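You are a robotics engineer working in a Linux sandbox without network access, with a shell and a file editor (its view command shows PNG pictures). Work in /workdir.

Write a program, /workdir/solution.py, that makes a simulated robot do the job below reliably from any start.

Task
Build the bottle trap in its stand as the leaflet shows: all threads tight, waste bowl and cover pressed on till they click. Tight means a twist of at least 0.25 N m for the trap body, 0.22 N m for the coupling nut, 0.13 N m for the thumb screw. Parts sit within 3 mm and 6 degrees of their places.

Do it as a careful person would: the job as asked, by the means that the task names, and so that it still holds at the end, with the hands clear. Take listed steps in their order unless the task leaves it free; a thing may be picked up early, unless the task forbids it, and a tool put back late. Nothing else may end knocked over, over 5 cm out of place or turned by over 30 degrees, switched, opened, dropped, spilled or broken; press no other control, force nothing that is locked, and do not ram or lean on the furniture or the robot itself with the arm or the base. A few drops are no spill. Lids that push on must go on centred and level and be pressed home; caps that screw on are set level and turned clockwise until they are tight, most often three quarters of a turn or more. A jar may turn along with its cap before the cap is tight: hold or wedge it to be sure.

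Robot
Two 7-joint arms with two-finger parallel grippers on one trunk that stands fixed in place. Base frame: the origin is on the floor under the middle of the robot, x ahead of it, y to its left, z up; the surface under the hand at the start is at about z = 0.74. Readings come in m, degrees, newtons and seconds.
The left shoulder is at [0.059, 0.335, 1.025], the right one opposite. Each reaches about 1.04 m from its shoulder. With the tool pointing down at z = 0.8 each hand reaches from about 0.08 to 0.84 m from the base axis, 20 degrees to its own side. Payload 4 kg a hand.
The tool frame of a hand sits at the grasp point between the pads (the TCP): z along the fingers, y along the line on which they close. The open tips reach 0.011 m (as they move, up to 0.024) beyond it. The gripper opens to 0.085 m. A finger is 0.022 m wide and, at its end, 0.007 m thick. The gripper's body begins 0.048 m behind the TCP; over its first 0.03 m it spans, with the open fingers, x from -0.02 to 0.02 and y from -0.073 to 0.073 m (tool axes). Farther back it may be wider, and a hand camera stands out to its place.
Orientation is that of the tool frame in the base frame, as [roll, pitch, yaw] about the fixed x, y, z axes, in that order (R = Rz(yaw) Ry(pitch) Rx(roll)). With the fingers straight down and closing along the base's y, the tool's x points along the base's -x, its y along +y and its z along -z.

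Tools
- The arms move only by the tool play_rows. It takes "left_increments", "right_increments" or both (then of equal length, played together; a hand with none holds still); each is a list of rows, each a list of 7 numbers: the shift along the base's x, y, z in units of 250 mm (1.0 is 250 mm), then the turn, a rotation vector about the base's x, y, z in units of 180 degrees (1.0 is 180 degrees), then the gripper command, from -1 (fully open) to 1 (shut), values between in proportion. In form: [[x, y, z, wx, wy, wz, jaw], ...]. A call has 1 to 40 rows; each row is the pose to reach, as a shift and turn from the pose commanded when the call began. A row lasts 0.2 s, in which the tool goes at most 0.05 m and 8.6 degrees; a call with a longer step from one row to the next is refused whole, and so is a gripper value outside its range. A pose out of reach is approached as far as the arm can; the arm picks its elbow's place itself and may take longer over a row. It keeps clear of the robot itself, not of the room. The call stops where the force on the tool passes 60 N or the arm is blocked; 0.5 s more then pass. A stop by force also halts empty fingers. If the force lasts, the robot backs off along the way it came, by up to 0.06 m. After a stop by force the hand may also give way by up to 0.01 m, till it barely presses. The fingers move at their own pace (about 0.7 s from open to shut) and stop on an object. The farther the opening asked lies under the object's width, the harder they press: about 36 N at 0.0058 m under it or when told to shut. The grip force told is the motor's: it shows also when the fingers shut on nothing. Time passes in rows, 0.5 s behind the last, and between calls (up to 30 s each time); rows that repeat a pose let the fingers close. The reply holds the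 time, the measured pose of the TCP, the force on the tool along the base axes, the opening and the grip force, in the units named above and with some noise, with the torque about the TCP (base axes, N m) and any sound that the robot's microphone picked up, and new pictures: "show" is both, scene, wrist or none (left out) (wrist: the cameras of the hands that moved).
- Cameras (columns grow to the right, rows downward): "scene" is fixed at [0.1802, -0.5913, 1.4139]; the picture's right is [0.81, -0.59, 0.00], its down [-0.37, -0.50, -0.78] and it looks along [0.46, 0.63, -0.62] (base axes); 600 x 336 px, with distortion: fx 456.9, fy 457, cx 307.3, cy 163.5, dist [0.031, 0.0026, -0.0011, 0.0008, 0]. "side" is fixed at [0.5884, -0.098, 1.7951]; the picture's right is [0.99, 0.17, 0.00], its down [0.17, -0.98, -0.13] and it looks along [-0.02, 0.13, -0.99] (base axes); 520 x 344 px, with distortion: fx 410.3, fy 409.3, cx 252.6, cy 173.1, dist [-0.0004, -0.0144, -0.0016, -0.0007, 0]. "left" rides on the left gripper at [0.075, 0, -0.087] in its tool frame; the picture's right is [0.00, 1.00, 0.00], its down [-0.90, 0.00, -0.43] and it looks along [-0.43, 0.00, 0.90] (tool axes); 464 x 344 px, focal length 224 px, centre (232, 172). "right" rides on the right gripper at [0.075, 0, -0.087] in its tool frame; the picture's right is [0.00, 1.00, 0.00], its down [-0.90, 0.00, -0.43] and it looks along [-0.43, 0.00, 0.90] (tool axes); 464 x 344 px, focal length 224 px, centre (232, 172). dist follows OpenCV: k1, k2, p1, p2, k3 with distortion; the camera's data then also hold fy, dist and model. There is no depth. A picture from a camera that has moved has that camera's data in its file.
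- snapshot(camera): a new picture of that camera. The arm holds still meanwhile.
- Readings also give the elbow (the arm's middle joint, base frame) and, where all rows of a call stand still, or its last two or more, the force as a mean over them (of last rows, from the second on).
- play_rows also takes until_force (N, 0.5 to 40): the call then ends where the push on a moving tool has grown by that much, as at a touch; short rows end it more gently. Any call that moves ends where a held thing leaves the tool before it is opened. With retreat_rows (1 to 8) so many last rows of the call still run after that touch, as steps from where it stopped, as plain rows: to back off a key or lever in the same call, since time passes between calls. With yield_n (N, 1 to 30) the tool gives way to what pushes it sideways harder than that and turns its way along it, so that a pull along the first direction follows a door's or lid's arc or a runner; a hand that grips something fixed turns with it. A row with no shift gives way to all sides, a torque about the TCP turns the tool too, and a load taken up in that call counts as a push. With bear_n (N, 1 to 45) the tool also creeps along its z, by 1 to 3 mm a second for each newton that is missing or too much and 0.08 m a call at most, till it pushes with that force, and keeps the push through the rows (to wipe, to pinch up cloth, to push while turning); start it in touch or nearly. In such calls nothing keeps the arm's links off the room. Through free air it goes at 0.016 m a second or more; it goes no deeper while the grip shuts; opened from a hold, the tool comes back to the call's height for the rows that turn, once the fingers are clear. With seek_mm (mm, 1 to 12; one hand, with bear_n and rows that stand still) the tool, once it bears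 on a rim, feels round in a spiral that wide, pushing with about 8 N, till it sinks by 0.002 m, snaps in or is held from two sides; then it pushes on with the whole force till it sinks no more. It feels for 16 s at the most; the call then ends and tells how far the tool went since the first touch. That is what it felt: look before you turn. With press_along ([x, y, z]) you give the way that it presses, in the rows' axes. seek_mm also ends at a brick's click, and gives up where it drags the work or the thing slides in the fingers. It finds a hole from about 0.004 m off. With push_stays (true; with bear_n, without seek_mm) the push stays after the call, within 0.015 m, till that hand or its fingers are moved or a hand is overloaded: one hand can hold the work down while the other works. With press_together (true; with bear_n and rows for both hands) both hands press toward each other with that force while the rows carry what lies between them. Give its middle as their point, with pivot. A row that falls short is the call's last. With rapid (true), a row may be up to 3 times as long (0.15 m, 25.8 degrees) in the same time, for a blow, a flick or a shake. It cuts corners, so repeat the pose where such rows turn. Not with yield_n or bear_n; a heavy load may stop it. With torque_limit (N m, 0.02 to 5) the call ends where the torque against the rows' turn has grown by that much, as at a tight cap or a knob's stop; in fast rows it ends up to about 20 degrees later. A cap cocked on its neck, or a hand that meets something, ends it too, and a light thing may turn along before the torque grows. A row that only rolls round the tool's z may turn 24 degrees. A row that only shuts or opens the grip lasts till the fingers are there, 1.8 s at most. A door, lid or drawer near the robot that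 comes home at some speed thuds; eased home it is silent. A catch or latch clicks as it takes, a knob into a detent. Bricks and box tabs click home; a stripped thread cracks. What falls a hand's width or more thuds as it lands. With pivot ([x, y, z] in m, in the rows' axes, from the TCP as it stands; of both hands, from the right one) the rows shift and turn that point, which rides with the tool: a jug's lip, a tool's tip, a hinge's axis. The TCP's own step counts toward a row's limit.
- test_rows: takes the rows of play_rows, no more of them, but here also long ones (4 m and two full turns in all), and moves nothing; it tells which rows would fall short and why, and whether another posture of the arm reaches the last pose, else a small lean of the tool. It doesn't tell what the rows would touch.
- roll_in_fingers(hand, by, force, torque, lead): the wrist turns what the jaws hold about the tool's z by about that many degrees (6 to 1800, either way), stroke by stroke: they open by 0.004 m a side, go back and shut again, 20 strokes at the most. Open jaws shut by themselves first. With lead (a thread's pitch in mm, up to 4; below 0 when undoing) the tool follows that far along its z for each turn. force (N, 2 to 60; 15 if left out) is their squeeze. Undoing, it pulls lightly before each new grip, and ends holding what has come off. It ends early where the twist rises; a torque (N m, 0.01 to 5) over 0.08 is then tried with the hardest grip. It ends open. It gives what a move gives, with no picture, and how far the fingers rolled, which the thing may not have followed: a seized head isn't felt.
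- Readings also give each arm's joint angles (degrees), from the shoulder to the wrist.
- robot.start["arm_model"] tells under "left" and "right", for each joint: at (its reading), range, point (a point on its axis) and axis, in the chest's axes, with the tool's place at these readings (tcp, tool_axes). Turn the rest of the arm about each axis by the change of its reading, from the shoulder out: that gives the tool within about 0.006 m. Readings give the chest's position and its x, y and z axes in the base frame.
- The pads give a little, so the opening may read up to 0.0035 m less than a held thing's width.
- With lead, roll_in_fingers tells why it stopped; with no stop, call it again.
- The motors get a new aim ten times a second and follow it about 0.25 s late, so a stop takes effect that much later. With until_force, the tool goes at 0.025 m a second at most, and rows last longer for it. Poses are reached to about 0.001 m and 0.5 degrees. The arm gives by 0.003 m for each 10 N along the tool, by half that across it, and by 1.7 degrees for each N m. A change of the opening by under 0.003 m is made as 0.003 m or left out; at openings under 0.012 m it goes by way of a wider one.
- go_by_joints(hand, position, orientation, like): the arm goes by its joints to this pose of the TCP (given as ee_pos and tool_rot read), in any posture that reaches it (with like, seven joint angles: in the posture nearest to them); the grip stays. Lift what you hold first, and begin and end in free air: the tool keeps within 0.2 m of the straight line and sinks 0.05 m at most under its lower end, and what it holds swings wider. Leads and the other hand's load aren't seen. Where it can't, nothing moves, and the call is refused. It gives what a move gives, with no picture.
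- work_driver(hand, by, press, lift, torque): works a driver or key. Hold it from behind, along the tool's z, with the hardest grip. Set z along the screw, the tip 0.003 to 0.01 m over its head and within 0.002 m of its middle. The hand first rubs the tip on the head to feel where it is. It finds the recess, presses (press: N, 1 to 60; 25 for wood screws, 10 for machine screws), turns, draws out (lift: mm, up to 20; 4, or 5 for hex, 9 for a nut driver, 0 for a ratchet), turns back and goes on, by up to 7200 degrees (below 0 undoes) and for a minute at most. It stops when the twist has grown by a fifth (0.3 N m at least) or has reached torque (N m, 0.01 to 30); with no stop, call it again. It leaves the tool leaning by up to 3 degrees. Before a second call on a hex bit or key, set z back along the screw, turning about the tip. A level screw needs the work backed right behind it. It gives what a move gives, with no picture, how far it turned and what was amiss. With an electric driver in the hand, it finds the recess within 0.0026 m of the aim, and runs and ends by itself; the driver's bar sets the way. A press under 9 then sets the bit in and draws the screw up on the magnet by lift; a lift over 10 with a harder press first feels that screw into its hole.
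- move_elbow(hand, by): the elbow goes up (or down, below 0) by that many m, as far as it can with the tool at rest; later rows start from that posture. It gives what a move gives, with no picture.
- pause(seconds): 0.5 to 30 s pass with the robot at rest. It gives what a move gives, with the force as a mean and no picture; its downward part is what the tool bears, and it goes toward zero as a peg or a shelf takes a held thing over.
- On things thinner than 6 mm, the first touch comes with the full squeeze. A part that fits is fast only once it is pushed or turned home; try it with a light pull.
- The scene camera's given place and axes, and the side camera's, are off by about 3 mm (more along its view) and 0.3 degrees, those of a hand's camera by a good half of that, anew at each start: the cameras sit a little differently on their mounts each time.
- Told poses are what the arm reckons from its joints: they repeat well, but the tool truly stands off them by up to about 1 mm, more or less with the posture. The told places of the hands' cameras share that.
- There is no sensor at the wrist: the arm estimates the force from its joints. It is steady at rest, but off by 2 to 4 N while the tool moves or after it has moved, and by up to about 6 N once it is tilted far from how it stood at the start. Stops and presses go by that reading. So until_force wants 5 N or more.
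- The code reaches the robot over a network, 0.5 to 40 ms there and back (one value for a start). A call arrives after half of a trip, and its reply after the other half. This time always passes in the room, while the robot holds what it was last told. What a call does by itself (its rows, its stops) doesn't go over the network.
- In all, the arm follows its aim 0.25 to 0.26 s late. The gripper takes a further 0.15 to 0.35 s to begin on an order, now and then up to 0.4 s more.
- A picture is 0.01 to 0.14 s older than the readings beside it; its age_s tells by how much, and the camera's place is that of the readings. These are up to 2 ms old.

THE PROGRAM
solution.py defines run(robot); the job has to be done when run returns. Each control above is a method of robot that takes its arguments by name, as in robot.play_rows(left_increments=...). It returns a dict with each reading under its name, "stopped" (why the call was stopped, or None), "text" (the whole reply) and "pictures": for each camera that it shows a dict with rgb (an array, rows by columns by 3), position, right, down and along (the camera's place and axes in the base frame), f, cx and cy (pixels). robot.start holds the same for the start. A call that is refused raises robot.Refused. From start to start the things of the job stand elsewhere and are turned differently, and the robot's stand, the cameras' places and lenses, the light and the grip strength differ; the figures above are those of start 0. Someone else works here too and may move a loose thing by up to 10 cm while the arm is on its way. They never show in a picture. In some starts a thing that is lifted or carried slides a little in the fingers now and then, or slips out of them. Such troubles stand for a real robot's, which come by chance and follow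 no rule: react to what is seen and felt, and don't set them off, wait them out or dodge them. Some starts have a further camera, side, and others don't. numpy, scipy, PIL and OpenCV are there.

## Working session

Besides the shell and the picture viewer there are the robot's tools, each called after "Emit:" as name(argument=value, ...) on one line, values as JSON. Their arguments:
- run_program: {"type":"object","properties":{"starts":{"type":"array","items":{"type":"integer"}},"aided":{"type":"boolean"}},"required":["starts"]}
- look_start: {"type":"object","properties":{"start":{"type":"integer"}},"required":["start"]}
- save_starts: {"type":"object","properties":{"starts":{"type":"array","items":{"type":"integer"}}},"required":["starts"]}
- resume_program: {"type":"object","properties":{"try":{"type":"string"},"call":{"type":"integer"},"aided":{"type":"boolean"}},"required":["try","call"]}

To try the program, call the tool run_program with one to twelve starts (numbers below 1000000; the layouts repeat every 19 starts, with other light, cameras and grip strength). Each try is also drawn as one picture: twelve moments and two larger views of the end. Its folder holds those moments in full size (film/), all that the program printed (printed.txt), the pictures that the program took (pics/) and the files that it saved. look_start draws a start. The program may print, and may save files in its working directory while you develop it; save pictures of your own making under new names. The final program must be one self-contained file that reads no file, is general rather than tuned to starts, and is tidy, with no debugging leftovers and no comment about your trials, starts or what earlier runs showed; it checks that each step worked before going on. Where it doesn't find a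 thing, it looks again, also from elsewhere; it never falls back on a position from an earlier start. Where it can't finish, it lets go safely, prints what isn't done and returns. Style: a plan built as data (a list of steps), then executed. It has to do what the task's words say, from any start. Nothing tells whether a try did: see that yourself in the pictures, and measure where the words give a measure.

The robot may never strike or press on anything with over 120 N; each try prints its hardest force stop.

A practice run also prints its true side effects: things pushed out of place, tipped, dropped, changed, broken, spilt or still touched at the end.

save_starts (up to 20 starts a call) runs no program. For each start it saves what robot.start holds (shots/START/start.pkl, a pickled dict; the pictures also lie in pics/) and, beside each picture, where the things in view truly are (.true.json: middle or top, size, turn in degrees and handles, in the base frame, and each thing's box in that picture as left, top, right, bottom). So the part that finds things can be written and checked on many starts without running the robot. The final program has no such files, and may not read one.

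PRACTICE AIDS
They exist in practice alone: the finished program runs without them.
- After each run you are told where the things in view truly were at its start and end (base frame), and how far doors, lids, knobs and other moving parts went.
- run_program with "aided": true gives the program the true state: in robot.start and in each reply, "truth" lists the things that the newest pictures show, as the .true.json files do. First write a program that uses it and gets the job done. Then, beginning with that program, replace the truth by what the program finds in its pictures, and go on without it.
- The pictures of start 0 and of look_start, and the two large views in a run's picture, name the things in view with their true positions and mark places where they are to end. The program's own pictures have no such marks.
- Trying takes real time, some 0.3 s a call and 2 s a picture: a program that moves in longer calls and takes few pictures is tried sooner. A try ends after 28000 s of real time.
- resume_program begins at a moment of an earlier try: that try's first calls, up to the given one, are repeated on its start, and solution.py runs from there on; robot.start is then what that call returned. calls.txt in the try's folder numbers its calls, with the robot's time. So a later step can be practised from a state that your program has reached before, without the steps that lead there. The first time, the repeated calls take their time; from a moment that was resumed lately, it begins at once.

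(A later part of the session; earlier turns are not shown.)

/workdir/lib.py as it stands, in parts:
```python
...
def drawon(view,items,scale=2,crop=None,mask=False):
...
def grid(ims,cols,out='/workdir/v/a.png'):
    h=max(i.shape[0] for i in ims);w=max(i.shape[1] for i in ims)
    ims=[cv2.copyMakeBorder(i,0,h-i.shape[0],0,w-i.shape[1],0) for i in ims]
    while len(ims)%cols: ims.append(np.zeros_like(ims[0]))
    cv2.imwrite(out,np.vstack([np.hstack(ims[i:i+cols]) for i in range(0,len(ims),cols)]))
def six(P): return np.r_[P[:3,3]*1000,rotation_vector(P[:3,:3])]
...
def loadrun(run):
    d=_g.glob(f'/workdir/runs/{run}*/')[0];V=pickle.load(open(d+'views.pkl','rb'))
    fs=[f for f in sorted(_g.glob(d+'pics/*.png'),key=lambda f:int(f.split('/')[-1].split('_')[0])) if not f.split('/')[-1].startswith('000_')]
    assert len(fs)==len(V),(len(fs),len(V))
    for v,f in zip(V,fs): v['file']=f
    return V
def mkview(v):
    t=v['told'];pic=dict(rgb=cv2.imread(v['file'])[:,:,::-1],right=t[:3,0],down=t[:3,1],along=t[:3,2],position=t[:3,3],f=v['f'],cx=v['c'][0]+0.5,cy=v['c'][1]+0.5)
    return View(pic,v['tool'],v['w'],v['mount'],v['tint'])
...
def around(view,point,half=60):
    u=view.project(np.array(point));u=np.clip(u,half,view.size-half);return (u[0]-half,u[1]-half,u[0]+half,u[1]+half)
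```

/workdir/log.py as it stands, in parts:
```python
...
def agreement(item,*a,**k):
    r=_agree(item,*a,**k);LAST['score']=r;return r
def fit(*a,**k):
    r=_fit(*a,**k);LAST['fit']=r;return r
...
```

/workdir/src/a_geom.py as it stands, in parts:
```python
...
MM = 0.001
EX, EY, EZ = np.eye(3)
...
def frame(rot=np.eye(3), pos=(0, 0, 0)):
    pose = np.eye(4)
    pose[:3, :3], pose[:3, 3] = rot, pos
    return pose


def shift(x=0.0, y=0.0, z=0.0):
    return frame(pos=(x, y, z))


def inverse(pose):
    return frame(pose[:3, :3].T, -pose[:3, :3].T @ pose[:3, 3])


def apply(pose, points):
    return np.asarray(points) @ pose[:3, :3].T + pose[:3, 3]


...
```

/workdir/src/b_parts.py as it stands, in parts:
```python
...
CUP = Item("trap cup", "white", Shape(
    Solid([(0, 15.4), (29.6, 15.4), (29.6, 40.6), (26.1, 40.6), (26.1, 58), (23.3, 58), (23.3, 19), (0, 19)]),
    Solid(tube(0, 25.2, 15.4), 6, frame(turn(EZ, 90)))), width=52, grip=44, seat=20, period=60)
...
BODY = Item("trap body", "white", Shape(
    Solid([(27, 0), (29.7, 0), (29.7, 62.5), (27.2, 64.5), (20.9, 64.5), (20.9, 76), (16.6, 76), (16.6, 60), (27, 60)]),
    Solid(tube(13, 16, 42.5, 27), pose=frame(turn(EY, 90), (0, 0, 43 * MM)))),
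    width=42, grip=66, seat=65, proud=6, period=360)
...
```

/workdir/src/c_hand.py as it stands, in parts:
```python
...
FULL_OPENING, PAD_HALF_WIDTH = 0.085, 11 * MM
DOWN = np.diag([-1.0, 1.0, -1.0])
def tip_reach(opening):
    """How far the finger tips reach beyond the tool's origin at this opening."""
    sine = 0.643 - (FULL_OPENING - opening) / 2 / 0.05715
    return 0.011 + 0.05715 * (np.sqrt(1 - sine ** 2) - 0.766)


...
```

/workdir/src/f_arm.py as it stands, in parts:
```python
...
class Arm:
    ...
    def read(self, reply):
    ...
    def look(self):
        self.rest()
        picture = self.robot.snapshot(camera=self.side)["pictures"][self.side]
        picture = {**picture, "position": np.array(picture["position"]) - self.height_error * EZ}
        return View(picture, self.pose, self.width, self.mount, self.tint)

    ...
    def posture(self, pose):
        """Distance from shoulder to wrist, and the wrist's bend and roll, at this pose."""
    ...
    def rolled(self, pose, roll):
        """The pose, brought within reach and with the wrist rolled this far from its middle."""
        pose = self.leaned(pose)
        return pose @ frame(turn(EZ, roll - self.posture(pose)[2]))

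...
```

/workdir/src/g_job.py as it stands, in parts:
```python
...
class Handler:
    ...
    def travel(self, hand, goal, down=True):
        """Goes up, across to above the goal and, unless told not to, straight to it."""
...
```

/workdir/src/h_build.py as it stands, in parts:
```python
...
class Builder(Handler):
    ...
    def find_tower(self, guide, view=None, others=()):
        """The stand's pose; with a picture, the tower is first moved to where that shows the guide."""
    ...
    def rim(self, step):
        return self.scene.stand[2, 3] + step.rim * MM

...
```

```bash
cd /workdir; cat src/h_build.py src/i_plan.py log.py mk3.sh lg.sh mk2.sh lib.py
```

```text
# ---------------------------------------------------------------- building

STIFFNESS = 1.5 / MM     # newtons of push for each metre that the aim lies below the hand
STROKE = 280.0
OUTLET_HEADING = -90.0


class Builder(Handler):
    """The skills that the plan calls for."""

    # -- the tower in the stand

    def find_tower(self, guide, view=None, others=()):
        """The stand's pose; with a picture, the tower is first moved to where that shows the guide."""
        scene = self.scene
        if view:
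            pose = scene.stand if guide is STAND else scene.poses[guide]
            score, found = track(guide, pose, [view], [*scene.others(guide), *others], 6 * MM,
                                 (5, 5, 0.3, 0.05, 0.05, 3 if guide is STAND else 0.05))
            if score < 0.25:
                raise TowerMoved(f"the {guide.name} is not where it was")
            yaw = heading(found[:3, 0]) - heading(pose[:3, 0]) if guide is STAND else 0
            offset = (apply(found, EZ * guide.height) - apply(pose, EZ * guide.height))[:2]
            scene.move_tower(shift(*offset) @ turned_about(scene.stand, scene.stand[:3, 3], turn(EZ, yaw)))
        return scene.stand

    def refind_tower(self):
        scene, spot = self.scene, self.scene.stand[:3, 3]
        views = self.look_round(min(self.hands, key=lambda hand: np.linalg.norm(hand.shoulder - spot)), spot)
        score, stand = find_slab(STAND, views, ground_grid(spot, (0.25, 0.25), 4 * MM))
        if score < CONVINCING:
            raise Trouble("the stand is not to be seen")
        scene.move_tower(frame(turn(EZ, heading(stand[:3, 0])), (*stand[:2, 3], spot[2])))

    def seat(self, item, spin=0.0, above=0.0):
        return self.scene.stand @ frame(turn(EZ, spin), EZ * (item.seat + above) * MM)

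    def inspect(self, hand, item):
        """Checks in a picture that the part sits in the tower as the scene has it."""
        scene, view = self.scene, hand.look()
        pose, others = scene.poses[item], scene.others(item)
        found = fit(item.shape, pose, [view], (2, 2, 3, 3, 3, 3), others)
        score = agreement(item, found, [view], others)[0]
        return score > 0.25 and gap(found, pose)[0] < 2.5 * MM and angle_between(found[:3, 2], EZ) < 4

    # -- putting parts in

    def fetch(self, step):
        """Picks the step's part up; returns the hand and the part's place in the stand's frame."""
        item, scene = step.part, self.scene
        if item not in scene.poses:
            self.search([item])
        if not is_upright(item, scene.poses[item]):
            self.stand_up(item)
        if item.is_ring and scene.poses[item][2, 2] < 0:
            scene.poses[item] = scene.poses[item] @ frame(turn(EX, 180), EZ * item.height)
        spins = [OUTLET_HEADING + 12] if item is BODY else np.arange(0, 360, item.period or 15)
        goals = [self.seat(item, spin, item.proud + step.early) for spin in spins]
        hand, grasp, goal = self.choose(item, goals, lift=self.rim(step) + 8 * MM - goals[0][2, 3])
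        self.pick(item, hand, grasp)
        return hand, inverse(scene.stand) @ goal

    def rim(self, step):
        return self.scene.stand[2, 3] + step.rim * MM

    def leave(self, hand, pose):
        """Lets go of a part in the tower and checks that it stays there."""
        item = hand.held
        self.let_go(hand, pose)
        self.scene.built.append(item)
        if not self.inspect(hand, item):
            raise Trouble(f"the {item.name} does not sit right")

    def insert(self, step):
        hand, goal = self.fetch(step)
        place = self.thread_in(hand, goal, self.rim(step), partial(self.find_tower, step.guide), 0 if step.early else 4 * MM)
        self.leave(hand, shift(z=-step.early * MM) @ place)

    def press_on(self, step):
        hand, goal = self.fetch(step)
        place = self.thread_in(hand, goal, self.rim(step), partial(self.find_tower, step.guide))
        hand.heard, light = "", hand.force[2]
        for _ in range(12):
            hand.play([shift(z=-2.5 * MM) @ hand.aim] * 3)
            if "snap" in hand.heard or "click" in hand.heard or hand.force[2] - light > 35:
                break
        hand.play([hand.pose])
        if "snap" not in hand.heard and "click" not in hand.heard:
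            raise Trouble(f"the {step.part.name} did not click")
        self.leave(hand, shift(z=-step.part.proud * MM) @ place)

    def drop_over(self, step):
        """Lets a rubber ring go with the finger tips just above the rim, and helps it down if it stays hanging."""
        hand, goal = self.fetch(step)
        item, rim = step.part, self.rim(step)
        place = self.line_up(hand, goal, rim, partial(self.find_tower, step.guide))
        tool = place @ inverse(hand.in_hand)
        tool = shift(z=rim + 0.5 * MM - apply(tool, hand_cloud(item.width * MM))[:, 2].min()) @ tool
        hand.settle(shift(z=(item.grip + 1.5) * MM) @ tool)
        hand.settle(tool)
        self.let_go(hand)
        for _ in range(4):
            pose = self.find_ring(hand, step)
            if apply(pose, item.shape.cloud)[:, 2].max() < self.seat(item)[2, 3] + item.height + 2 * MM:
                self.scene.poses[item] = self.seat(item)
                return self.scene.built.append(item)
            hand = self.level_ring(step, pose)
        raise Trouble(f"the {item.name} stays hanging")

    def find_ring(self, hand, step):
        """How a rubber ring sits on the tower, from pictures to two sides."""
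        item, scene = step.part, self.scene
        scene.poses.pop(item, None)
        views = [hand.look()]
        roll = hand.posture(hand.aim)[2]
        hand.follow(hand.swing(hand.aim, hand.rolled(hand.aim, roll - np.copysign(130, roll))))
        views.append(hand.look())
        self.find_tower(step.guide, views[-1])
        seat, others, options = self.seat(item), scene.others(), []
        radius, travel = item.shape.reach, self.rim(step) - seat[2, 3]
        for tilt, side in [(0, 0), *itertools.product((5, 11, 19, 30), range(0, 360, 30))]:
            rot = turn(EZ, side) @ turn(EY, tilt)
            pose = seat @ frame(rot, radius * (rot[:, 0] * (1, 1, -1) - 2 * rot[:, 0] * (1, 1, 0) + turn(EZ, side)[:, 0]))
            moves = np.outer(np.arange(0, max(travel - 2 * radius * abs(rot[2, 0]), 0) + 3 * MM, 2 * MM), EZ)
            scores = agreement(item, pose, views, others, moves)
            options.append((scores.max(), shift(*moves[scores.argmax()]) @ pose))
        poses = [fit(item.shape, pose, views, (1, 1, 2, 3, 3, 0.1), others)
                 for _, pose in sorted(options, key=lambda option: -option[0])[:3]]
        score, pose = max(((agreement(item, pose, views, others)[0], pose) for pose in poses), key=lambda find: find[0])
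        if score < 0.2:
            raise Trouble(f"the {item.name} is not on the tower")
        return pose

    def level_ring(self, step, pose):
        """Takes a hanging ring by its outside, which it bears while it is round a rim, levels it and carries it down."""
        item, seat = step.part, self.seat(step.part)
        outside = replace(item, width=np.ptp(item.shape.cloud[:, 0]) / MM, grip=-1)
        tilt, hinge = angle_between(pose[:3, 2], EZ), unit(np.cross(pose[:3, 2], EZ))
        top = apply(pose, item.shape.cloud)[:, 2].max() - item.height
        level = frame(turn(hinge, tilt) @ pose[:3, :3], (*seat[:2, 3], top + MM))
        options = [(hand, pinch_pose(outside, heading(hinge @ pose[:3, :3]) + side, pitch, 0), abs(pitch))
                   for hand in self.hands for side in (90, -90) for pitch in range(-45, 46, 5)]
        hand, grasp, _ = min(options, key=lambda option: 0.02 * option[2] + sum(
            option[0].effort(place @ option[1]) for place in (pose, level)))
        self.park(self.other(hand))
        self.scene.poses[item], hand.opening = pose, outside.width * MM + JAW_ROOM
        self.travel(hand, shift(z=self.rim(step) + 0.03 - pose[2, 3]) @ pose @ grasp)
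        hand.feel(pose @ grasp, step=4 * MM)
        hand.settle(pose @ grasp)
        hand.set_opening(outside.width * MM - 5 * MM)
        hand.held, hand.in_hand = outside, inverse(grasp)
        hand.play([blend(pose, level, share) @ grasp for share in np.arange(1, 9) / 8])
        self.lower(hand, frame(level[:3, :3], seat[:3, 3]), top, NUDGES)
        self.let_go(hand)
        del self.scene.poses[outside]
        return hand

    # -- threads

    def steady(self, hand):
        """Holds the waste bowl from the side; returns the pose from which the hand came."""
        scene = self.scene

        def hold(yaw):
            rot = tool_rotation(yaw, 90)
            return frame(rot, apply(scene.poses[BOWL], EZ * 20 * MM) - 8 * MM * rot[:, 2])

        yaw = min(-hand.outward * np.arange(45, 100, 15), key=lambda yaw: hand.effort(hold(yaw)))
        self.park(self.other(hand))
        hand.opening = 0.075
        self.travel(hand, hold(yaw) @ shift(z=-0.08))
        self.find_tower(BOWL, hand.look())
        hand.settle(hold(yaw) @ shift(z=-0.04))
        hand.feel(hold(yaw), step=4 * MM)
        hand.set_opening(0)
        if abs(hand.width / MM - 51.4) > 4:
            raise Trouble("the fingers missed the waste bowl")

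    def screw(self, step):
        """Turns a part clockwise, stroke by stroke, until it resists with the step's torque."""
        item, scene = step.part, self.scene
        grasp = grasp_pose(item, 0, 0, item.grip * MM)
        hand = min(self.hands, key=lambda hand: hand.posture(scene.poses[item] @ grasp)[0])
        if step.steadied:
            self.steady(self.other(hand))
        else:
            self.park(self.other(hand))

        def start():
            return hand.rolled(scene.poses[item] @ grasp, -STROKE / 2)

        hand.opening = item.width * MM + JAW_ROOM
        self.travel(hand, shift(z=item.height - item.grip * MM + 25 * MM) @ start())
        self.find_tower(item, hand.look())
        hand.settle(shift(z=15 * MM) @ start())
        hand.feel(start())
        left, tight = 360 * item.proud / step.lead, 0
        for _ in range(16):
            hand.settle(start())
            hand.set_opening(0)
            if abs(hand.width / MM - item.width) > 4:
                raise Trouble(f"the fingers missed the {item.name}")
            first = hand.aim
            hand.play([shift(z=-step.push / STIFFNESS * (1 if left < STROKE + 90 else 0.3)) @ first] * 2)
            angles = [0.0]
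            while angles[-1] < STROKE:
                angles.append(min(STROKE, angles[-1] + (20 if left - angles[-1] > 80 else 2.5)))
            pushed = hand.aim
            stopped = hand.play([pushed @ frame(turn(EZ, angle)) for angle in angles[1:]], torque_limit=step.torque)
            turned = (heading(first[:3, 0]) - heading(hand.pose[:3, 0]) + 20) % 360 - 20
            left -= turned
            scene.poses[item] = self.seat(item, heading(scene.poses[item][:3, 0]) - heading(scene.stand[:3, 0]) - turned,
                                          max(0.0, left) / 360 * step.lead)
            hand.play([hand.pose])
            hand.set_opening(item.width * MM + JAW_ROOM)
            tight += bool(stopped)
            if tight == 2:
                break
            back = np.linspace(turned, 0, int(abs(turned) / 20) + 2)[1:]
            hand.play([hand.aim @ frame(turn(EZ, angle - turned)) for angle in back])
        hand.rise(item.height - item.grip * MM + 25 * MM, 0.02)
        if step.steadied:
            holder = self.other(hand)
            holder.set_opening(0.075)
            holder.move(holder.aim @ shift(z=-0.08))
        if tight < 2 or not self.inspect(hand, item):
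            raise Trouble(f"the {item.name} is not tight")
# ---------------------------------------------------------------- the plan

@dataclass(frozen=True)
class Step:
    """One step of the leaflet (lengths in mm)."""

    skill: object
    part: Item
    guide: Item = None       # the piece on which the part is lined up
    rim: float = 0.0         # height above the board of what the part has to pass
    early: float = 0.0       # how far above its seat the fingers let go of it
    lead: float = 0.0        # of the thread
    torque: float = 0.0      # N m to tighten with
    push: float = 0.0        # N to bear down with, which keeps the stand from turning along
    steadied: bool = False   # whether the other hand holds the bowl


PLAN = [
    Step(Builder.insert, CUP, guide=STAND, rim=34),
    Step(Builder.insert, SIEVE, guide=CUP, rim=78),
    Step(Builder.drop_over, SEAL, guide=CUP, rim=88),
    Step(Builder.insert, BODY, guide=CUP, rim=88),
    Step(Builder.screw, BODY, lead=2, torque=0.4, push=22),
    Step(Builder.insert, PIPE, guide=BODY, rim=141),
    Step(Builder.drop_over, WASHER, guide=PIPE, rim=196),
    Step(Builder.insert, SLIP_RING, guide=PIPE, rim=196),
    Step(Builder.insert, NUT, guide=PIPE, rim=196),
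    Step(Builder.screw, NUT, lead=2, torque=0.35, push=18),
    Step(Builder.press_on, BOWL, guide=PIPE, rim=196),
    Step(Builder.drop_over, GASKET, guide=BOWL, rim=226),
    Step(Builder.insert, FIBRE_WASHER, guide=BOWL, rim=226),
    Step(Builder.insert, STRAINER, guide=BOWL, rim=227, early=4.5),
    Step(Builder.insert, SCREW, guide=STRAINER, rim=230),
    Step(Builder.screw, SCREW, lead=1, torque=0.22, push=6, steadied=True),
    Step(Builder.press_on, COVER, guide=SCREW, rim=245),
]


def run(robot):
    builder = Builder(robot)
    builder.survey()
    for step in PLAN:
        step.skill(builder, step)
    for hand in builder.hands:
        builder.park(hand)
# ---- dev logging
import pickle,time,traceback,sys
np.set_printoptions(suppress=True,precision=2,linewidth=220)
TRUTH={};LOG=open('log.txt','w');CLK=[0,0];VIEWS=[];DEPTH=[0]
def log(*a): print('%4d %6.1f'%(CLK[1],CLK[0]),'  '*DEPTH[0],*a,file=LOG,flush=True)
class Spy:
    def __init__(s,r):
        s._r=r;s.start=r.start;s.Refused=r.Refused
        for t in r.start.get('truth') or []: TRUTH[t['name']]=t
    def __getattr__(s,n):
        f=getattr(s._r,n)
        def g(**k):
            o=f(**k);CLK[1]+=1;CLK[0]=o.get('clock',CLK[0])
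            for t in o.get('truth') or []: TRUTH[t['name']]=t
            ex=[l for l in o.get('text','').split('\n') if l.startswith('heard')]
            if o.get('stopped') or ex or n=='move_elbow': log('!',n,str(o.get('stopped'))[:110],*ex)
            return o
        return g
def mm(P): return np.round(P[:3,3]*1000,1)
def tstr(it):
    t=TRUTH.get({'stand':'trap stand'}.get(it.name,it.name))
    if not t: return ''
    c=np.array(t['centre'])
    if it is BODY and t['tilt']<20: c=c-turn(EZ,t['yaw'])[:,0]*0.02
    return 'TRUE %s yaw %s tilt %s z %s'%(np.round(c[:2]*1000),t['yaw'],t['tilt'],t['foot_top_z'])
def pstr(P): return '%s yaw %.1f tilt %.1f'%(mm(P),heading(P[:3,0]),angle_between(P[:3,2],EZ))
def hstr(h): return '%s %s F%s T%s w %.1f g %.0f'%(h.side[0],mm(h.pose),h.force,h.torque,h.width*1000,h.squeeze)
def wrapm(cls,name,before=None,after=None):
    f=getattr(cls,name)
    def g(*a,**k):
        if before: log(name,before(*a,**k))
        DEPTH[0]+=1
        try: r=f(*a,**k)
        finally: DEPTH[0]-=1
        if after:
            m=after(r,*a,**k)
            if m: log(name+':',m)
        return r
    setattr(cls,name,g)
LAST={}
_track,_agree,_fit=track,agreement,fit
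def track(item,*a,**k):
    r=_track(item,*a,**k);LAST[item.name]=r;return r
def agreement(item,*a,**k):
    r=_agree(item,*a,**k);LAST['score']=r;return r
def fit(*a,**k):
    r=_fit(*a,**k);LAST['fit']=r;return r
def _look(r,h):
    VIEWS.append(dict(side=h.side,call=CLK[1],rgb=np.uint8(h.robot._last['rgb']) if 0 else None,told=r.told,tool=r.tool,w=r.opening,mount=h.mount,tint=h.tint,f=r.focal,c=r.centre,truth=dict(TRUTH),
      held=h.held and h.held.name,in_hand=h.in_hand,poses={i.name:p for i,p in BUILDER[0].scene.poses.items()} if BUILDER[0].scene else {},stand=BUILDER[0].scene and BUILDER[0].scene.stand,board=BUILDER[0].scene and BUILDER[0].scene.board))
    return ''
BUILDER=[None]
wrapm(Handler,'__init__',after=lambda r,s,rb:BUILDER.__setitem__(0,s))
wrapm(Arm,'look',after=_look)
wrapm(Handler,'survey',after=lambda r,s:'\n'+'\n'.join('      %-14s %.2f %s %s'%(i.name,s.scene.scores[i],pstr(p),tstr(i)) for i,p in s.scene.poses.items())+'\n stand '+pstr(s.scene.stand)+tstr(STAND))
wrapm(Handler,'feel_board',after=lambda r,s,h,v:'%s %.2f'%(h.side,h.height_error*1000))
wrapm(Handler,'search',before=lambda s,i:[x.name for x in i],after=lambda r,s,i:[(x.name,pstr(s.scene.poses[x]),tstr(x)) for x in i])
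wrapm(Handler,'confirm',after=lambda r,s,v,i,**k:'%.2f/%.2f %s %s'%(LAST[i.name][0],s.scene.scores[i],pstr(s.scene.poses[i]),tstr(i)))
wrapm(Handler,'choose',after=lambda r,s,i,*a,**k:'%s pitch %.0f posture %s -> %s'%(r[0].side,angle_between(r[1][:3,2],-EZ),np.array(r[0].posture(s.scene.poses[i]@r[1])),np.array(r[0].posture(r[2]@r[1]))))
wrapm(Handler,'pick',after=lambda r,s,i,h,g:hstr(h))
wrapm(Handler,'check_held',before=None,after=lambda r,s,h,v:'in hand %s axis %s | %s %s'%(mm(h.in_hand),h.in_hand[:3,2]*57.3,pstr(v.tool@h.in_hand),tstr(h.held)))
wrapm(Handler,'let_go',before=lambda s,h,p=None:hstr(h)+' part '+pstr(h.pose@h.in_hand))
wrapm(Arm,'settle',after=lambda r,h,g:SET.append((CLK[1],gap(h.pose,g)[0]*1000)));SET=[]
wrapm(Builder,'level_ring',before=lambda *a:'')
wrapm(Handler,'stand_up',before=lambda s,i:i.name)
wrapm(Arm,'feel',after=lambda r,h,g,*a,**k:'%s %s goal %s %s'%(r,hstr(h),mm(g),'foot %.1f'%((h.pose@h.in_hand)[2,3]*1000) if h.held else ''))
wrapm(Builder,'find_tower',after=lambda r,s,g,v=None,o=():v and '%s %.2f %s %s'%(g.name,LAST[g.name][0],pstr(LAST[g.name][1]),tstr(g)))
wrapm(Builder,'inspect',after=lambda r,s,h,i:'%s %.2f %s vs %s %s'%(r,LAST['score'][0],pstr(LAST['fit']),mm(s.scene.poses[i]),tstr(i)))
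wrapm(Arm,'play',after=lambda r,h,p,**k:'torque_limit' in k and '%s yaw %.1f'%(hstr(h),heading(h.pose[:3,0])))
wrapm(Builder,'find_ring',after=lambda r,s,h,st:'%.2f %s high side %.0f top %.1f %s'%(LAST['score'][0],pstr(r),heading(-r[:3,2]),apply(r,st.part.shape.cloud)[:,2].max()*1000,tstr(st.part)))
for n in ('insert','press_on','drop_over','screw'):
    old=getattr(Builder,n);wrapm(Builder,n,before=lambda s,st:'==== '+st.part.name)
    PLAN=[replace(st,skill=getattr(Builder,n)) if st.skill is old else st for st in PLAN]
_run=run
def run(robot):
    try: _run(Spy(robot))
    except Exception as e:
        log(traceback.format_exc());print('EXC',repr(e))
    finally: log('settle',np.round([e for _,e in SET],1));pickle.dump(VIEWS,open('views.pkl','wb'))
#!/bin/bash
(for f in src/*.py; do cat $f; echo; echo; done; cat log.py "$@") > solution.py
#!/bin/bash
# usage: lg.sh RUN [from-regex] : shows the log
f=$(ls -d runs/$1*/ | head -1)log.txt
if [ -n "$2" ]; then sed -n "/$2/,\$p" $f; else cat $f; fi | grep -v 'the force on the tool changed' | grep -v 'move_elbow None' | grep -v '^    \(try\|[~ ]*\^\)' | cut -c1-${W:-230}
#!/bin/bash
(for f in src/*.py; do cat $f; echo; echo; done; cat dev.py "$1") > solution.py
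import glob as _g
for _f in sorted(_g.glob('/workdir/src/*.py')): exec(compile(open(_f).read(),_f,'exec'))
import json,pickle,time
np.set_printoptions(suppress=True,precision=3,linewidth=220)
BYNAME={p.name:p for p in PARTS};BYNAME['trap stand']=STAND;BYNAME['trap parts board']=BOARD
def truth_of(s):
    d={}
    for f in _g.glob(f'/workdir/shots/{s%19}/pics/*.true.json'):
        for t in json.load(open(f))['things']: d[t['name']]=t
    return d
def true_pose(t):
    it=BYNAME[t['name']];c=np.array(t['centre'])
    if it is BOARD: return frame(turn(EZ,t['yaw']+90),[c[0],c[1],t['foot_top_z'][0]+0.016])
    if it is STAND: return frame(turn(EZ,t['yaw']+90),[c[0],c[1],t['foot_top_z'][0]])
    if t['tilt']>20: return None
    R=turn(EZ,t['yaw']+(90 if it is CUP else 0))
    if it is BODY: c=c-R[:,0]*0.02
    return frame(R,[c[0],c[1],t['foot_top_z'][0]])
def load005(s):
    D=pickle.load(open(f'/workdir/runs/005_start{s}/views.pkl','rb'))
    return D['truth'],[(v['side'],v['tag'],View(v['pic'],frame(v['R'],v['p']),v['w'],np.eye(4))) for v in D['views']]
def drawon(view,items,scale=2,crop=None,mask=False):
    im=np.clip(view.raw[:,:,::-1],0,255).astype(np.uint8)
    if mask: im[~view.free]=im[~view.free]//2+np.array([60,0,0],np.uint8)
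    im=cv2.resize(im,None,fx=scale,fy=scale,interpolation=cv2.INTER_CUBIC)
    for sh,P in items:
        uv=view.project(apply(P,view.outline(sh,P,pixels=5/scale)[0]))
        for q in (uv+0.5)*scale-0.5: cv2.circle(im,(int(round(q[0])),int(round(q[1]))),0 if scale<2.5 else 1,(255,0,255),-1)
    if crop is not None: im=im[int(crop[1]*scale):int(crop[3]*scale),int(crop[0]*scale):int(crop[2]*scale)]
    return im[::-1,::-1].copy()
def grid(ims,cols,out='/workdir/v/a.png'):
    h=max(i.shape[0] for i in ims);w=max(i.shape[1] for i in ims)
    ims=[cv2.copyMakeBorder(i,0,h-i.shape[0],0,w-i.shape[1],0) for i in ims]
    while len(ims)%cols: ims.append(np.zeros_like(ims[0]))
    cv2.imwrite(out,np.vstack([np.hstack(ims[i:i+cols]) for i in range(0,len(ims),cols)]))
def six(P): return np.r_[P[:3,3]*1000,rotation_vector(P[:3,:3])]
def loadv(path):
    D=pickle.load(open(_g.glob(f'/workdir/runs/{path}/views.pkl')[0],'rb'))
    return D['truth'],[(v['side'],v['tag'],View(v['pic'],frame(v['R'],v['p']),v['w'],np.eye(4))) for v in D['views']]
def loadrun(run):
    d=_g.glob(f'/workdir/runs/{run}*/')[0];V=pickle.load(open(d+'views.pkl','rb'))
    fs=[f for f in sorted(_g.glob(d+'pics/*.png'),key=lambda f:int(f.split('/')[-1].split('_')[0])) if not f.split('/')[-1].startswith('000_')]
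    assert len(fs)==len(V),(len(fs),len(V))
    for v,f in zip(V,fs): v['file']=f
    return V
def mkview(v):
    t=v['told'];pic=dict(rgb=cv2.imread(v['file'])[:,:,::-1],right=t[:3,0],down=t[:3,1],along=t[:3,2],position=t[:3,3],f=v['f'],cx=v['c'][0]+0.5,cy=v['c'][1]+0.5)
    return View(pic,v['tool'],v['w'],v['mount'],v['tint'])
def others_of(v,*wo): return [(BYNAME[n].shape,p) for n,p in v['poses'].items() if n not in [i.name for i in wo]]
def around(view,point,half=60):
    u=view.project(np.array(point));u=np.clip(u,half,view.size-half);return (u[0]-half,u[1]-half,u[0]+half,u[1]+half)
```

```bash
cd /workdir; python - <<'E'
import re
p='src/h_build.py';s=open(p).read()
a=s.index('    def find_ring(');b=s.index('        self.find_tower(step.guide, views[-1])')
s=s[:a]+'''    def look_at_tower(self, hand, height):
        """Takes slanting pictures of the tower from three sides, between the open fingers."""
        hand.opening, views = FULL_OPENING, []
        over = frame(DOWN, (*self.scene.stand[:2, 3], height + 40 * MM))
        for roll in np.array([120, 0, -120]) * np.copysign(1, hand.posture(hand.aim)[2]):
            self.travel(hand, hand.rolled(over, roll) @ shift(x=50 * MM))
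            views.append(hand.look())
        return views

    def find_ring(self, hand, step):
        """How a rubber ring sits on the tower."""
        item, scene = step.part, self.scene
        views = self.look_at_tower(hand, self.rim(step))
        scene.poses.pop(item, None)
'''+s[b:].replace('        self.find_tower(step.guide, views[-1])\n','',1)
s=s.replace('0.02 * option[2] + sum(','0.1 * option[2] + sum(')
open(p,'w').write(s)
E
./mk3.sh
```

```text
(no output)
```

Emit:
run_program(starts=[7], aided=true)

```text
start 7: the program ran to its end; ended at 354 s after 264 calls; force stops 0; side effects: st body is still touched; picture: runs/040_start7/film.png
truly, at the start (base frame, m): trap cup middle [0.461, 0.131, 0.785], turned -90.0 degrees; hair sieve middle [0.46, 0.032, 0.78], turned -22.0 degrees; cup seal middle [0.641, 0.131, 0.765], turned -90.0 degrees; dip pipe middle [0.551, 0.221, 0.819], turned -90.0 degrees; pipe washer middle [0.461, 0.221, 0.766], turned -90.0 degrees; slip ring middle [0.461, 0.306, 0.765], turned -90.0 degrees; waste gasket middle [0.551, -0.129, 0.765], turned -90.0 degrees; fibre washer middle [0.641, -0.129, 0.765], turned -90.0 degrees; waste strainer middle [0.478, -0.285, 0.765], turned -161.0 degrees; trap body middle [0.641, 0.241, 0.794], turned 90.0 degrees; coupling nut middle [0.544, 0.335, 0.77], turned 14.0 degrees; waste bowl middle [0.461, -0.129, 0.78], turned -90.0 degrees; thumb screw middle [0.492, -0.203, 0.765], turned -143.0 degrees; waste cover middle [0.59, -0.21, 0.765], turned 71.0 degrees; trap stand middle [0.586, 0.001, 0.773], turned -90.0 degrees; trap parts board middle [0.546, 0.001, 0.759], turned -90.0 degrees
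truly, at the end (base frame, m): trap cup middle [0.586, 0.001, 0.805], turned -90.0 degrees; hair sieve middle [0.586, 0.001, 0.819], turned -22.0 degrees; cup seal middle [0.586, 0.001, 0.818], turned -91.0 degrees; dip pipe middle [0.551, 0.221, 0.819], turned -90.0 degrees; pipe washer middle [0.461, 0.221, 0.766], turned -90.0 degrees; slip ring middle [0.461, 0.306, 0.765], turned -90.0 degrees; waste gasket middle [0.551, -0.129, 0.765], turned -90.0 degrees; fibre washer middle [0.641, -0.129, 0.765], turned -90.0 degrees; waste strainer middle [0.478, -0.285, 0.765], turned -161.0 degrees; trap body middle [0.618, 0.026, 0.894], turned -77.0 degrees; coupling nut middle [0.544, 0.335, 0.77], turned 14.0 degrees; waste bowl middle [0.461, -0.129, 0.78], turned -90.0 degrees; thumb screw middle [0.494, -0.205, 0.765], turned -54.0 degrees; waste cover middle [0.59, -0.21, 0.765], turned 71.0 degrees; trap stand middle [0.586, 0.001, 0.773], turned -90.0 degrees; trap parts board middle [0.546, 0.001, 0.759], turned -90.0 degrees
truly, parts that move: brown mailer left inner wall turns from 90 (shut) to 0 (open) degrees: 0 at the start, 0 to 0 on the way, 0 at the end; brown mailer left front ear turns from 90 (shut) to 0 (open) degrees: -0 at the start, -0 to -0 on the way, -0 at the end
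EXC TowerMoved('the trap cup is not where it was')
```

```bash
cd /workdir; ./lg.sh 040 '==== cup seal'
```

```text
 126  185.2  drop_over ==== cup seal
 126  185.2    choose: left pitch 0 posture [ 0.6  55.29 54.22] -> [ 0.62 63.58 40.53]
 129  189.0      confirm: 0.49/0.52 [640.3 130.4 763. ] yaw 0.0 tilt 0.1 TRUE [641. 131.] yaw -90.0 tilt 0 z [0.763, 0.768]
 132  191.3      confirm: 0.50/0.52 [640.2 130.7 763. ] yaw 0.0 tilt 0.1 TRUE [641. 131.] yaw -90.0 tilt 0 z [0.763, 0.768]
 140  199.1      feel: False l [613.8 123.1 789. ] F[ 0.1 -0.1  1.7] T[-0.03  0.05  0.18] w 16.0 g 0 goal [614.  123.7 788.8] 
 149  206.8    pick: l [614.2 123.9 820. ] F[-1.2 -0.5  1. ] T[ 0.09 -0.13  0.08] w 5.2 g 34
 152  209.9    check_held: in hand [  0.  -26.6  25.6] axis [  0.59   0.77 -57.29] | [570.6  52.9 855.8] yaw 0.2 tilt 1.0 TRUE [571.  53.] yaw -90.0 tilt 3 z [0.855, 0.864]
 152  209.9    find_tower: trap cup 0.55 [585.4   0.4 776. ] yaw 60.1 tilt 0.0 TRUE [586.   2.] yaw -89.0 tilt 0 z [0.776, 0.834]
 162  217.7    let_go l [559.9  -6.3 869.1] F[-1.6 -0.8  1.6] T[ 0.19 -0.29  0.02] w 5.2 g 34 part [585.3   0.4 843.1] yaw 0.2 tilt 0.2
 176  237.0    find_ring: 0.43 [584.3  -0.1 828.6] yaw -149.7 tilt 18.4 high side 29 top 842.8 TRUE [585.   1.] yaw -89.0 tilt 19 z [0.813, 0.845]
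 176  237.0    level_ring 
 181  252.8      feel: False r [579.4  -3.  845.3] F[ 1.9  0.2 -0.5] T[-0.02  0.04 -0.11] w 70.0 g 0 goal [579.3  -2.9 845.6] 
 198  269.4      feel: True r [586.    0.8 838.2] F[ 1.9 -0.3 -0.3] T[0.08 0.11 0.03] w 59.2 g 17 goal [585.4   0.4 830.4] foot 820.2
 204  276.9      feel: True r [586.4   1.4 838.2] F[1.4 0.  1.1] T[ 0.11  0.08 -0.1 ] w 59.2 g 17 goal [586.4   0.4 830.4] foot 820.2
 213  286.4      feel: True r [584.2   0.5 838.2] F[ 2.1 -1.1  0. ] T[ 0.15  0.16 -0.05] w 59.2 g 17 goal [584.4   0.4 830.4] foot 820.2
 219  294.0      feel: True r [585.9   1.6 838.3] F[ 1.1 -0.7  0.1] T[0.04 0.13 0.  ] w 59.2 g 16 goal [585.4   1.4 830.4] foot 820.3
 222  299.2      feel: True r [585.3  -0.2 838.2] F[ 2.2 -0.2  0.3] T[-0.05  0.32 -0.11] w 59.2 g 17 goal [585.4  -0.6 830.4] foot 820.2
 223  300.3      let_go r [585.1  -0.4 859. ] F[ 2.  -1.4 -2.6] T[ 0.29  0.31 -0.12] w 59.2 g 17 part [585.2  -0.4 841. ] yaw -149.6 tilt 0.3
 237  320.0    find_ring: 0.47 [586.2   0.8 817. ] yaw 30.2 tilt 1.1 high side -151 top 822.6 TRUE [586.   1.] yaw -91.0 tilt 0 z [0.816, 0.821]
 237  320.0  insert ==== trap body
 237  320.0    choose: left pitch 0 posture [  0.61  61.97 -56.41] -> [ 0.66 76.37 90.43]
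 241  329.3      confirm: 0.77/0.79 [640.5 219.9 756.1] yaw 90.0 tilt 0.2 TRUE [641. 221.] yaw 90.0 tilt 0 z [0.756, 0.832]
 244  331.4      confirm: 0.75/0.79 [640.5 219.9 756.2] yaw 89.9 tilt 0.2 TRUE [641. 221.] yaw 90.0 tilt 0 z [0.756, 0.832]
 252  337.9      feel: False l [640.3 220.3 843.9] F[-1.2 -1.3  1.8] T[ 0.21 -0.2   0.12] w 52.4 g 0 goal [640.5 220.1 844.5] 
 258  343.7    pick: l [640.4 220.  874.2] F[-0.9 -0.6 -0.8] T[ 0.1  -0.21 -0.03] w 42.0 g 35
 264  353.9    check_held: in hand [ 3.9  0.1 91.4] axis [ -3.79   0.01 -57.17] | [612.9  44.8 853.1] yaw -79.3 tilt 3.5 TRUE [614.  45.] yaw -77.0 tilt 0 z [0.856, 0.932]
 264  353.9  Traceback (most recent call last):
  File "solution.py", line 1659, in run
  File "solution.py", line 1579, in run
    step.skill(builder, step)
  File "solution.py", line 1616, in g
  File "solution.py", line 1378, in insert
    place = self.thread_in(hand, goal, self.rim(step), partial(self.find_tower, step.guide), 0 if step.early else 4 * MM)
  File "solution.py", line 1252, in thread_in
    place = self.line_up(hand, goal, rim, find_base)
  File "solution.py", line 1297, in line_up
    base = find_base(view, [(hand.held.shape, view.tool @ hand.in_hand)])
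  File "solution.py", line 1616, in g
  File "solution.py", line 1323, in find_tower
    raise TowerMoved(f"the {guide.name} is not where it was")
<run_path>.TowerMoved: the trap cup is not where it was

 264  353.9  settle [1.2 0.7 0.6 0.4 0.5 0.7 1.1 0.4 0.3 0.2 0.7 0.2 0.3 0.4 0.3 0.3 0.5 0.3]
```

```bash
cd /workdir; cat > t1.py <<'E'
from lib import *
import sys
V=loadrun('040');v=V[-1];w=mkview(v)
P=w.tool@v['in_hand']
ims=[drawon(w,[]),drawon(w,[(BODY.shape,P),(CUP.shape,v['poses']['trap cup'])],mask=True)]
ims+=[drawon(mkview(u),[],scale=2) for u in V[-6:-4]]
grid(ims,2)
E
python t1.py
```

```text
(no output)
```

View /workdir/v/a.png

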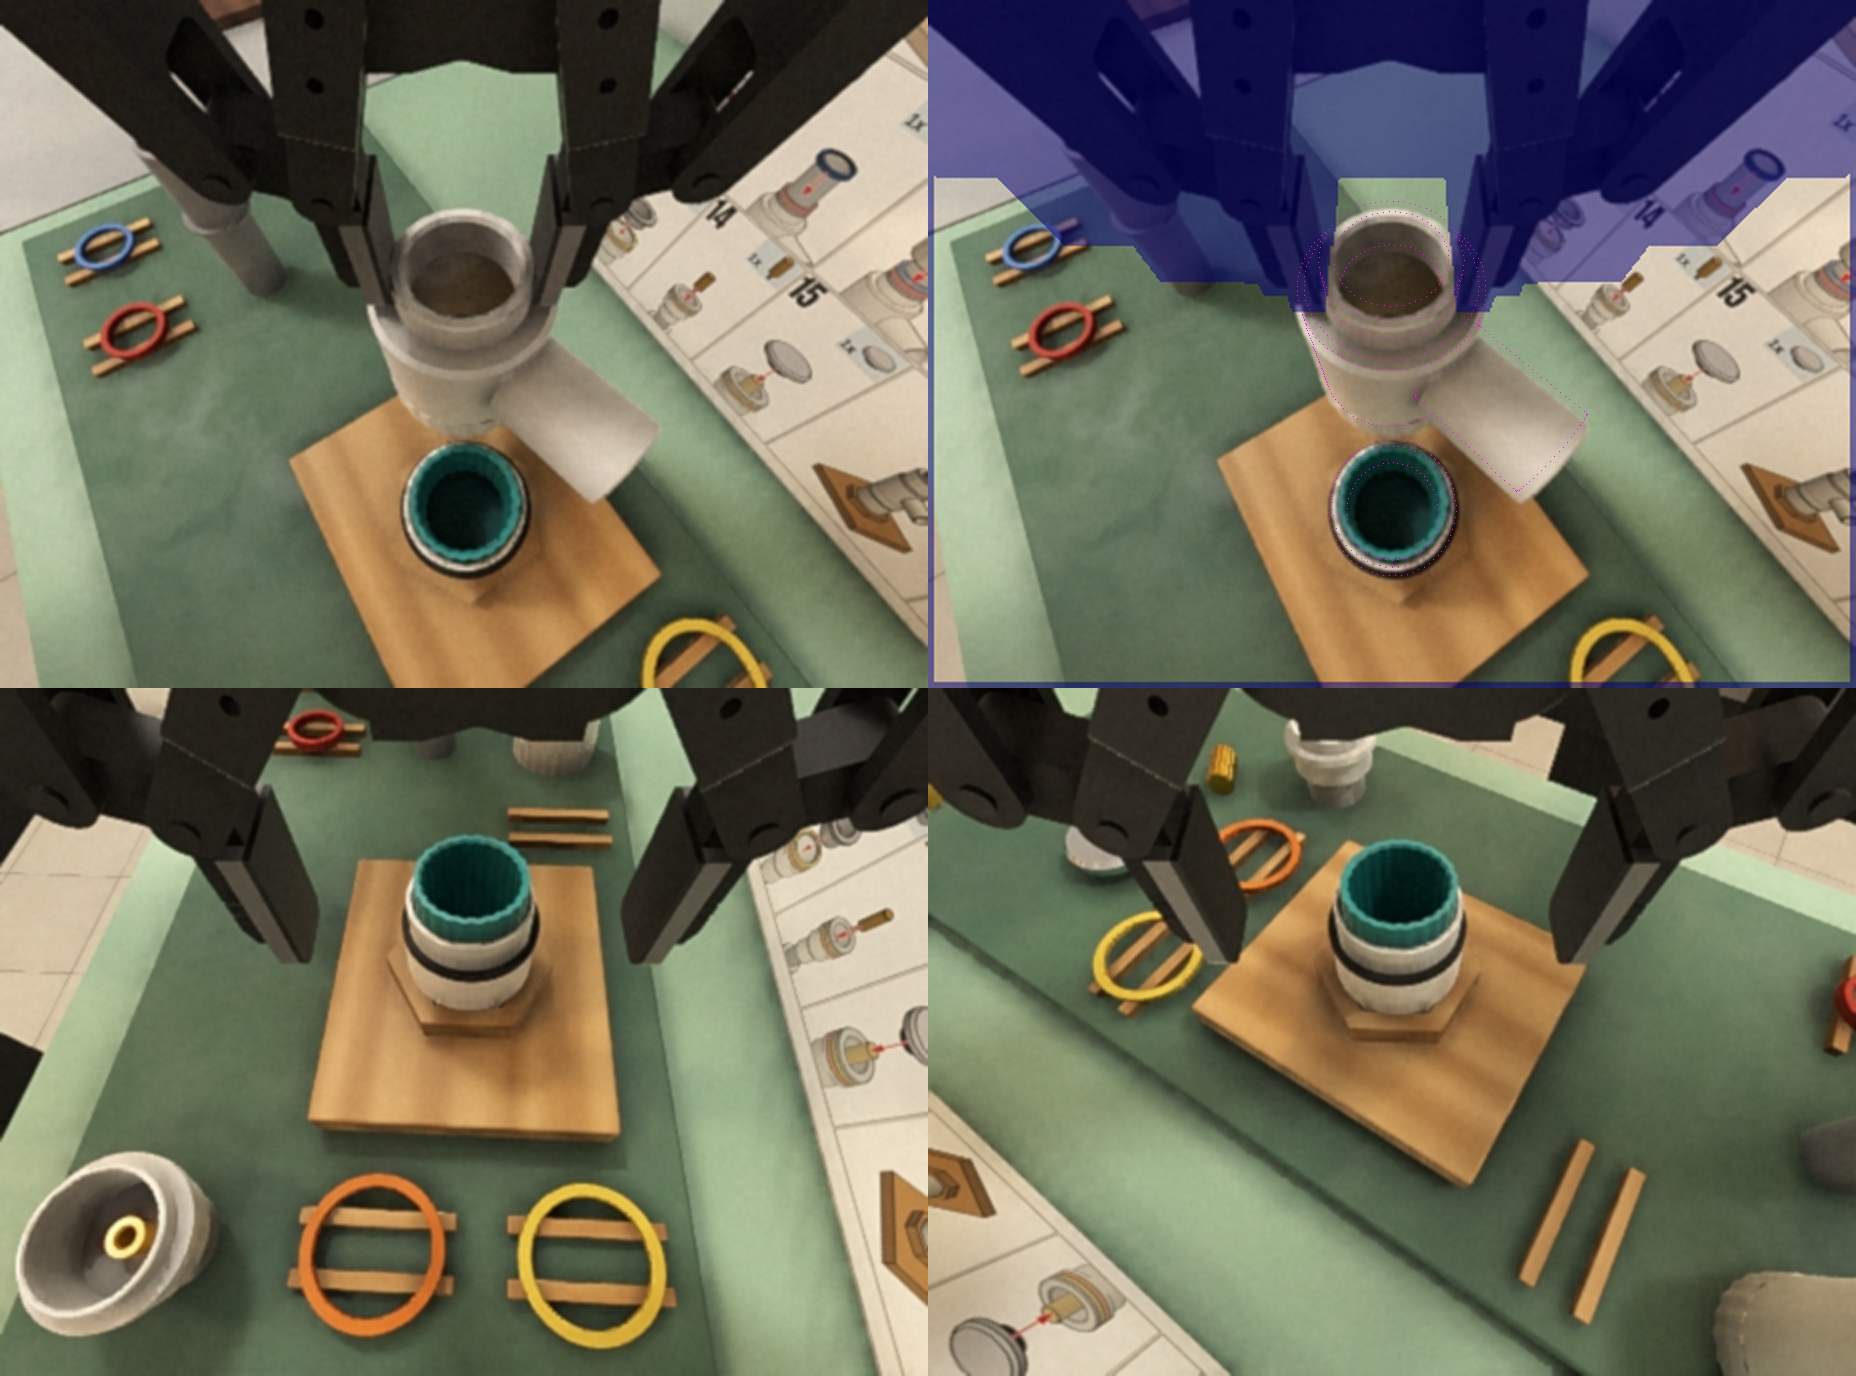

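```bash
cd /workdir; cat > t1.py <<'E'
from lib import *
V=loadrun('040');v=V[-1];w=mkview(v)
P=w.tool@v['in_hand'];item=BODY
tips=apply(w.tool,EZ*tip_reach(v['w']))
firm, slid = (fit(item.shape, P, [w], slack, radius=radius, axes=w.tool[:3, :3], centre=tips) for slack, radius in (((2, 1, 0.3, 0.3, 0.4, 0.3), 4), ((4, 1, 5, 0.3, 6, 3), 8)))
for q in (P,firm,slid): print(six(inverse(w.tool)@q),agreement(item,q,[w]))
c=around(w,P[:3,3]+[0,0,0.03],100)
grid([drawon(w,[(BODY.shape,q)],scale=4,crop=c) for q in (P,slid)],2)
E
python t1.py
```

```text
[   0.081   -0.189   88.307 -166.22    68.652    0.064] [0.332]
[   0.437   -0.415   88.331 -166.244   68.691   -0.016] [0.343]
[  3.855   0.139  91.361 166.006 -65.699  -5.499] [0.513]
```

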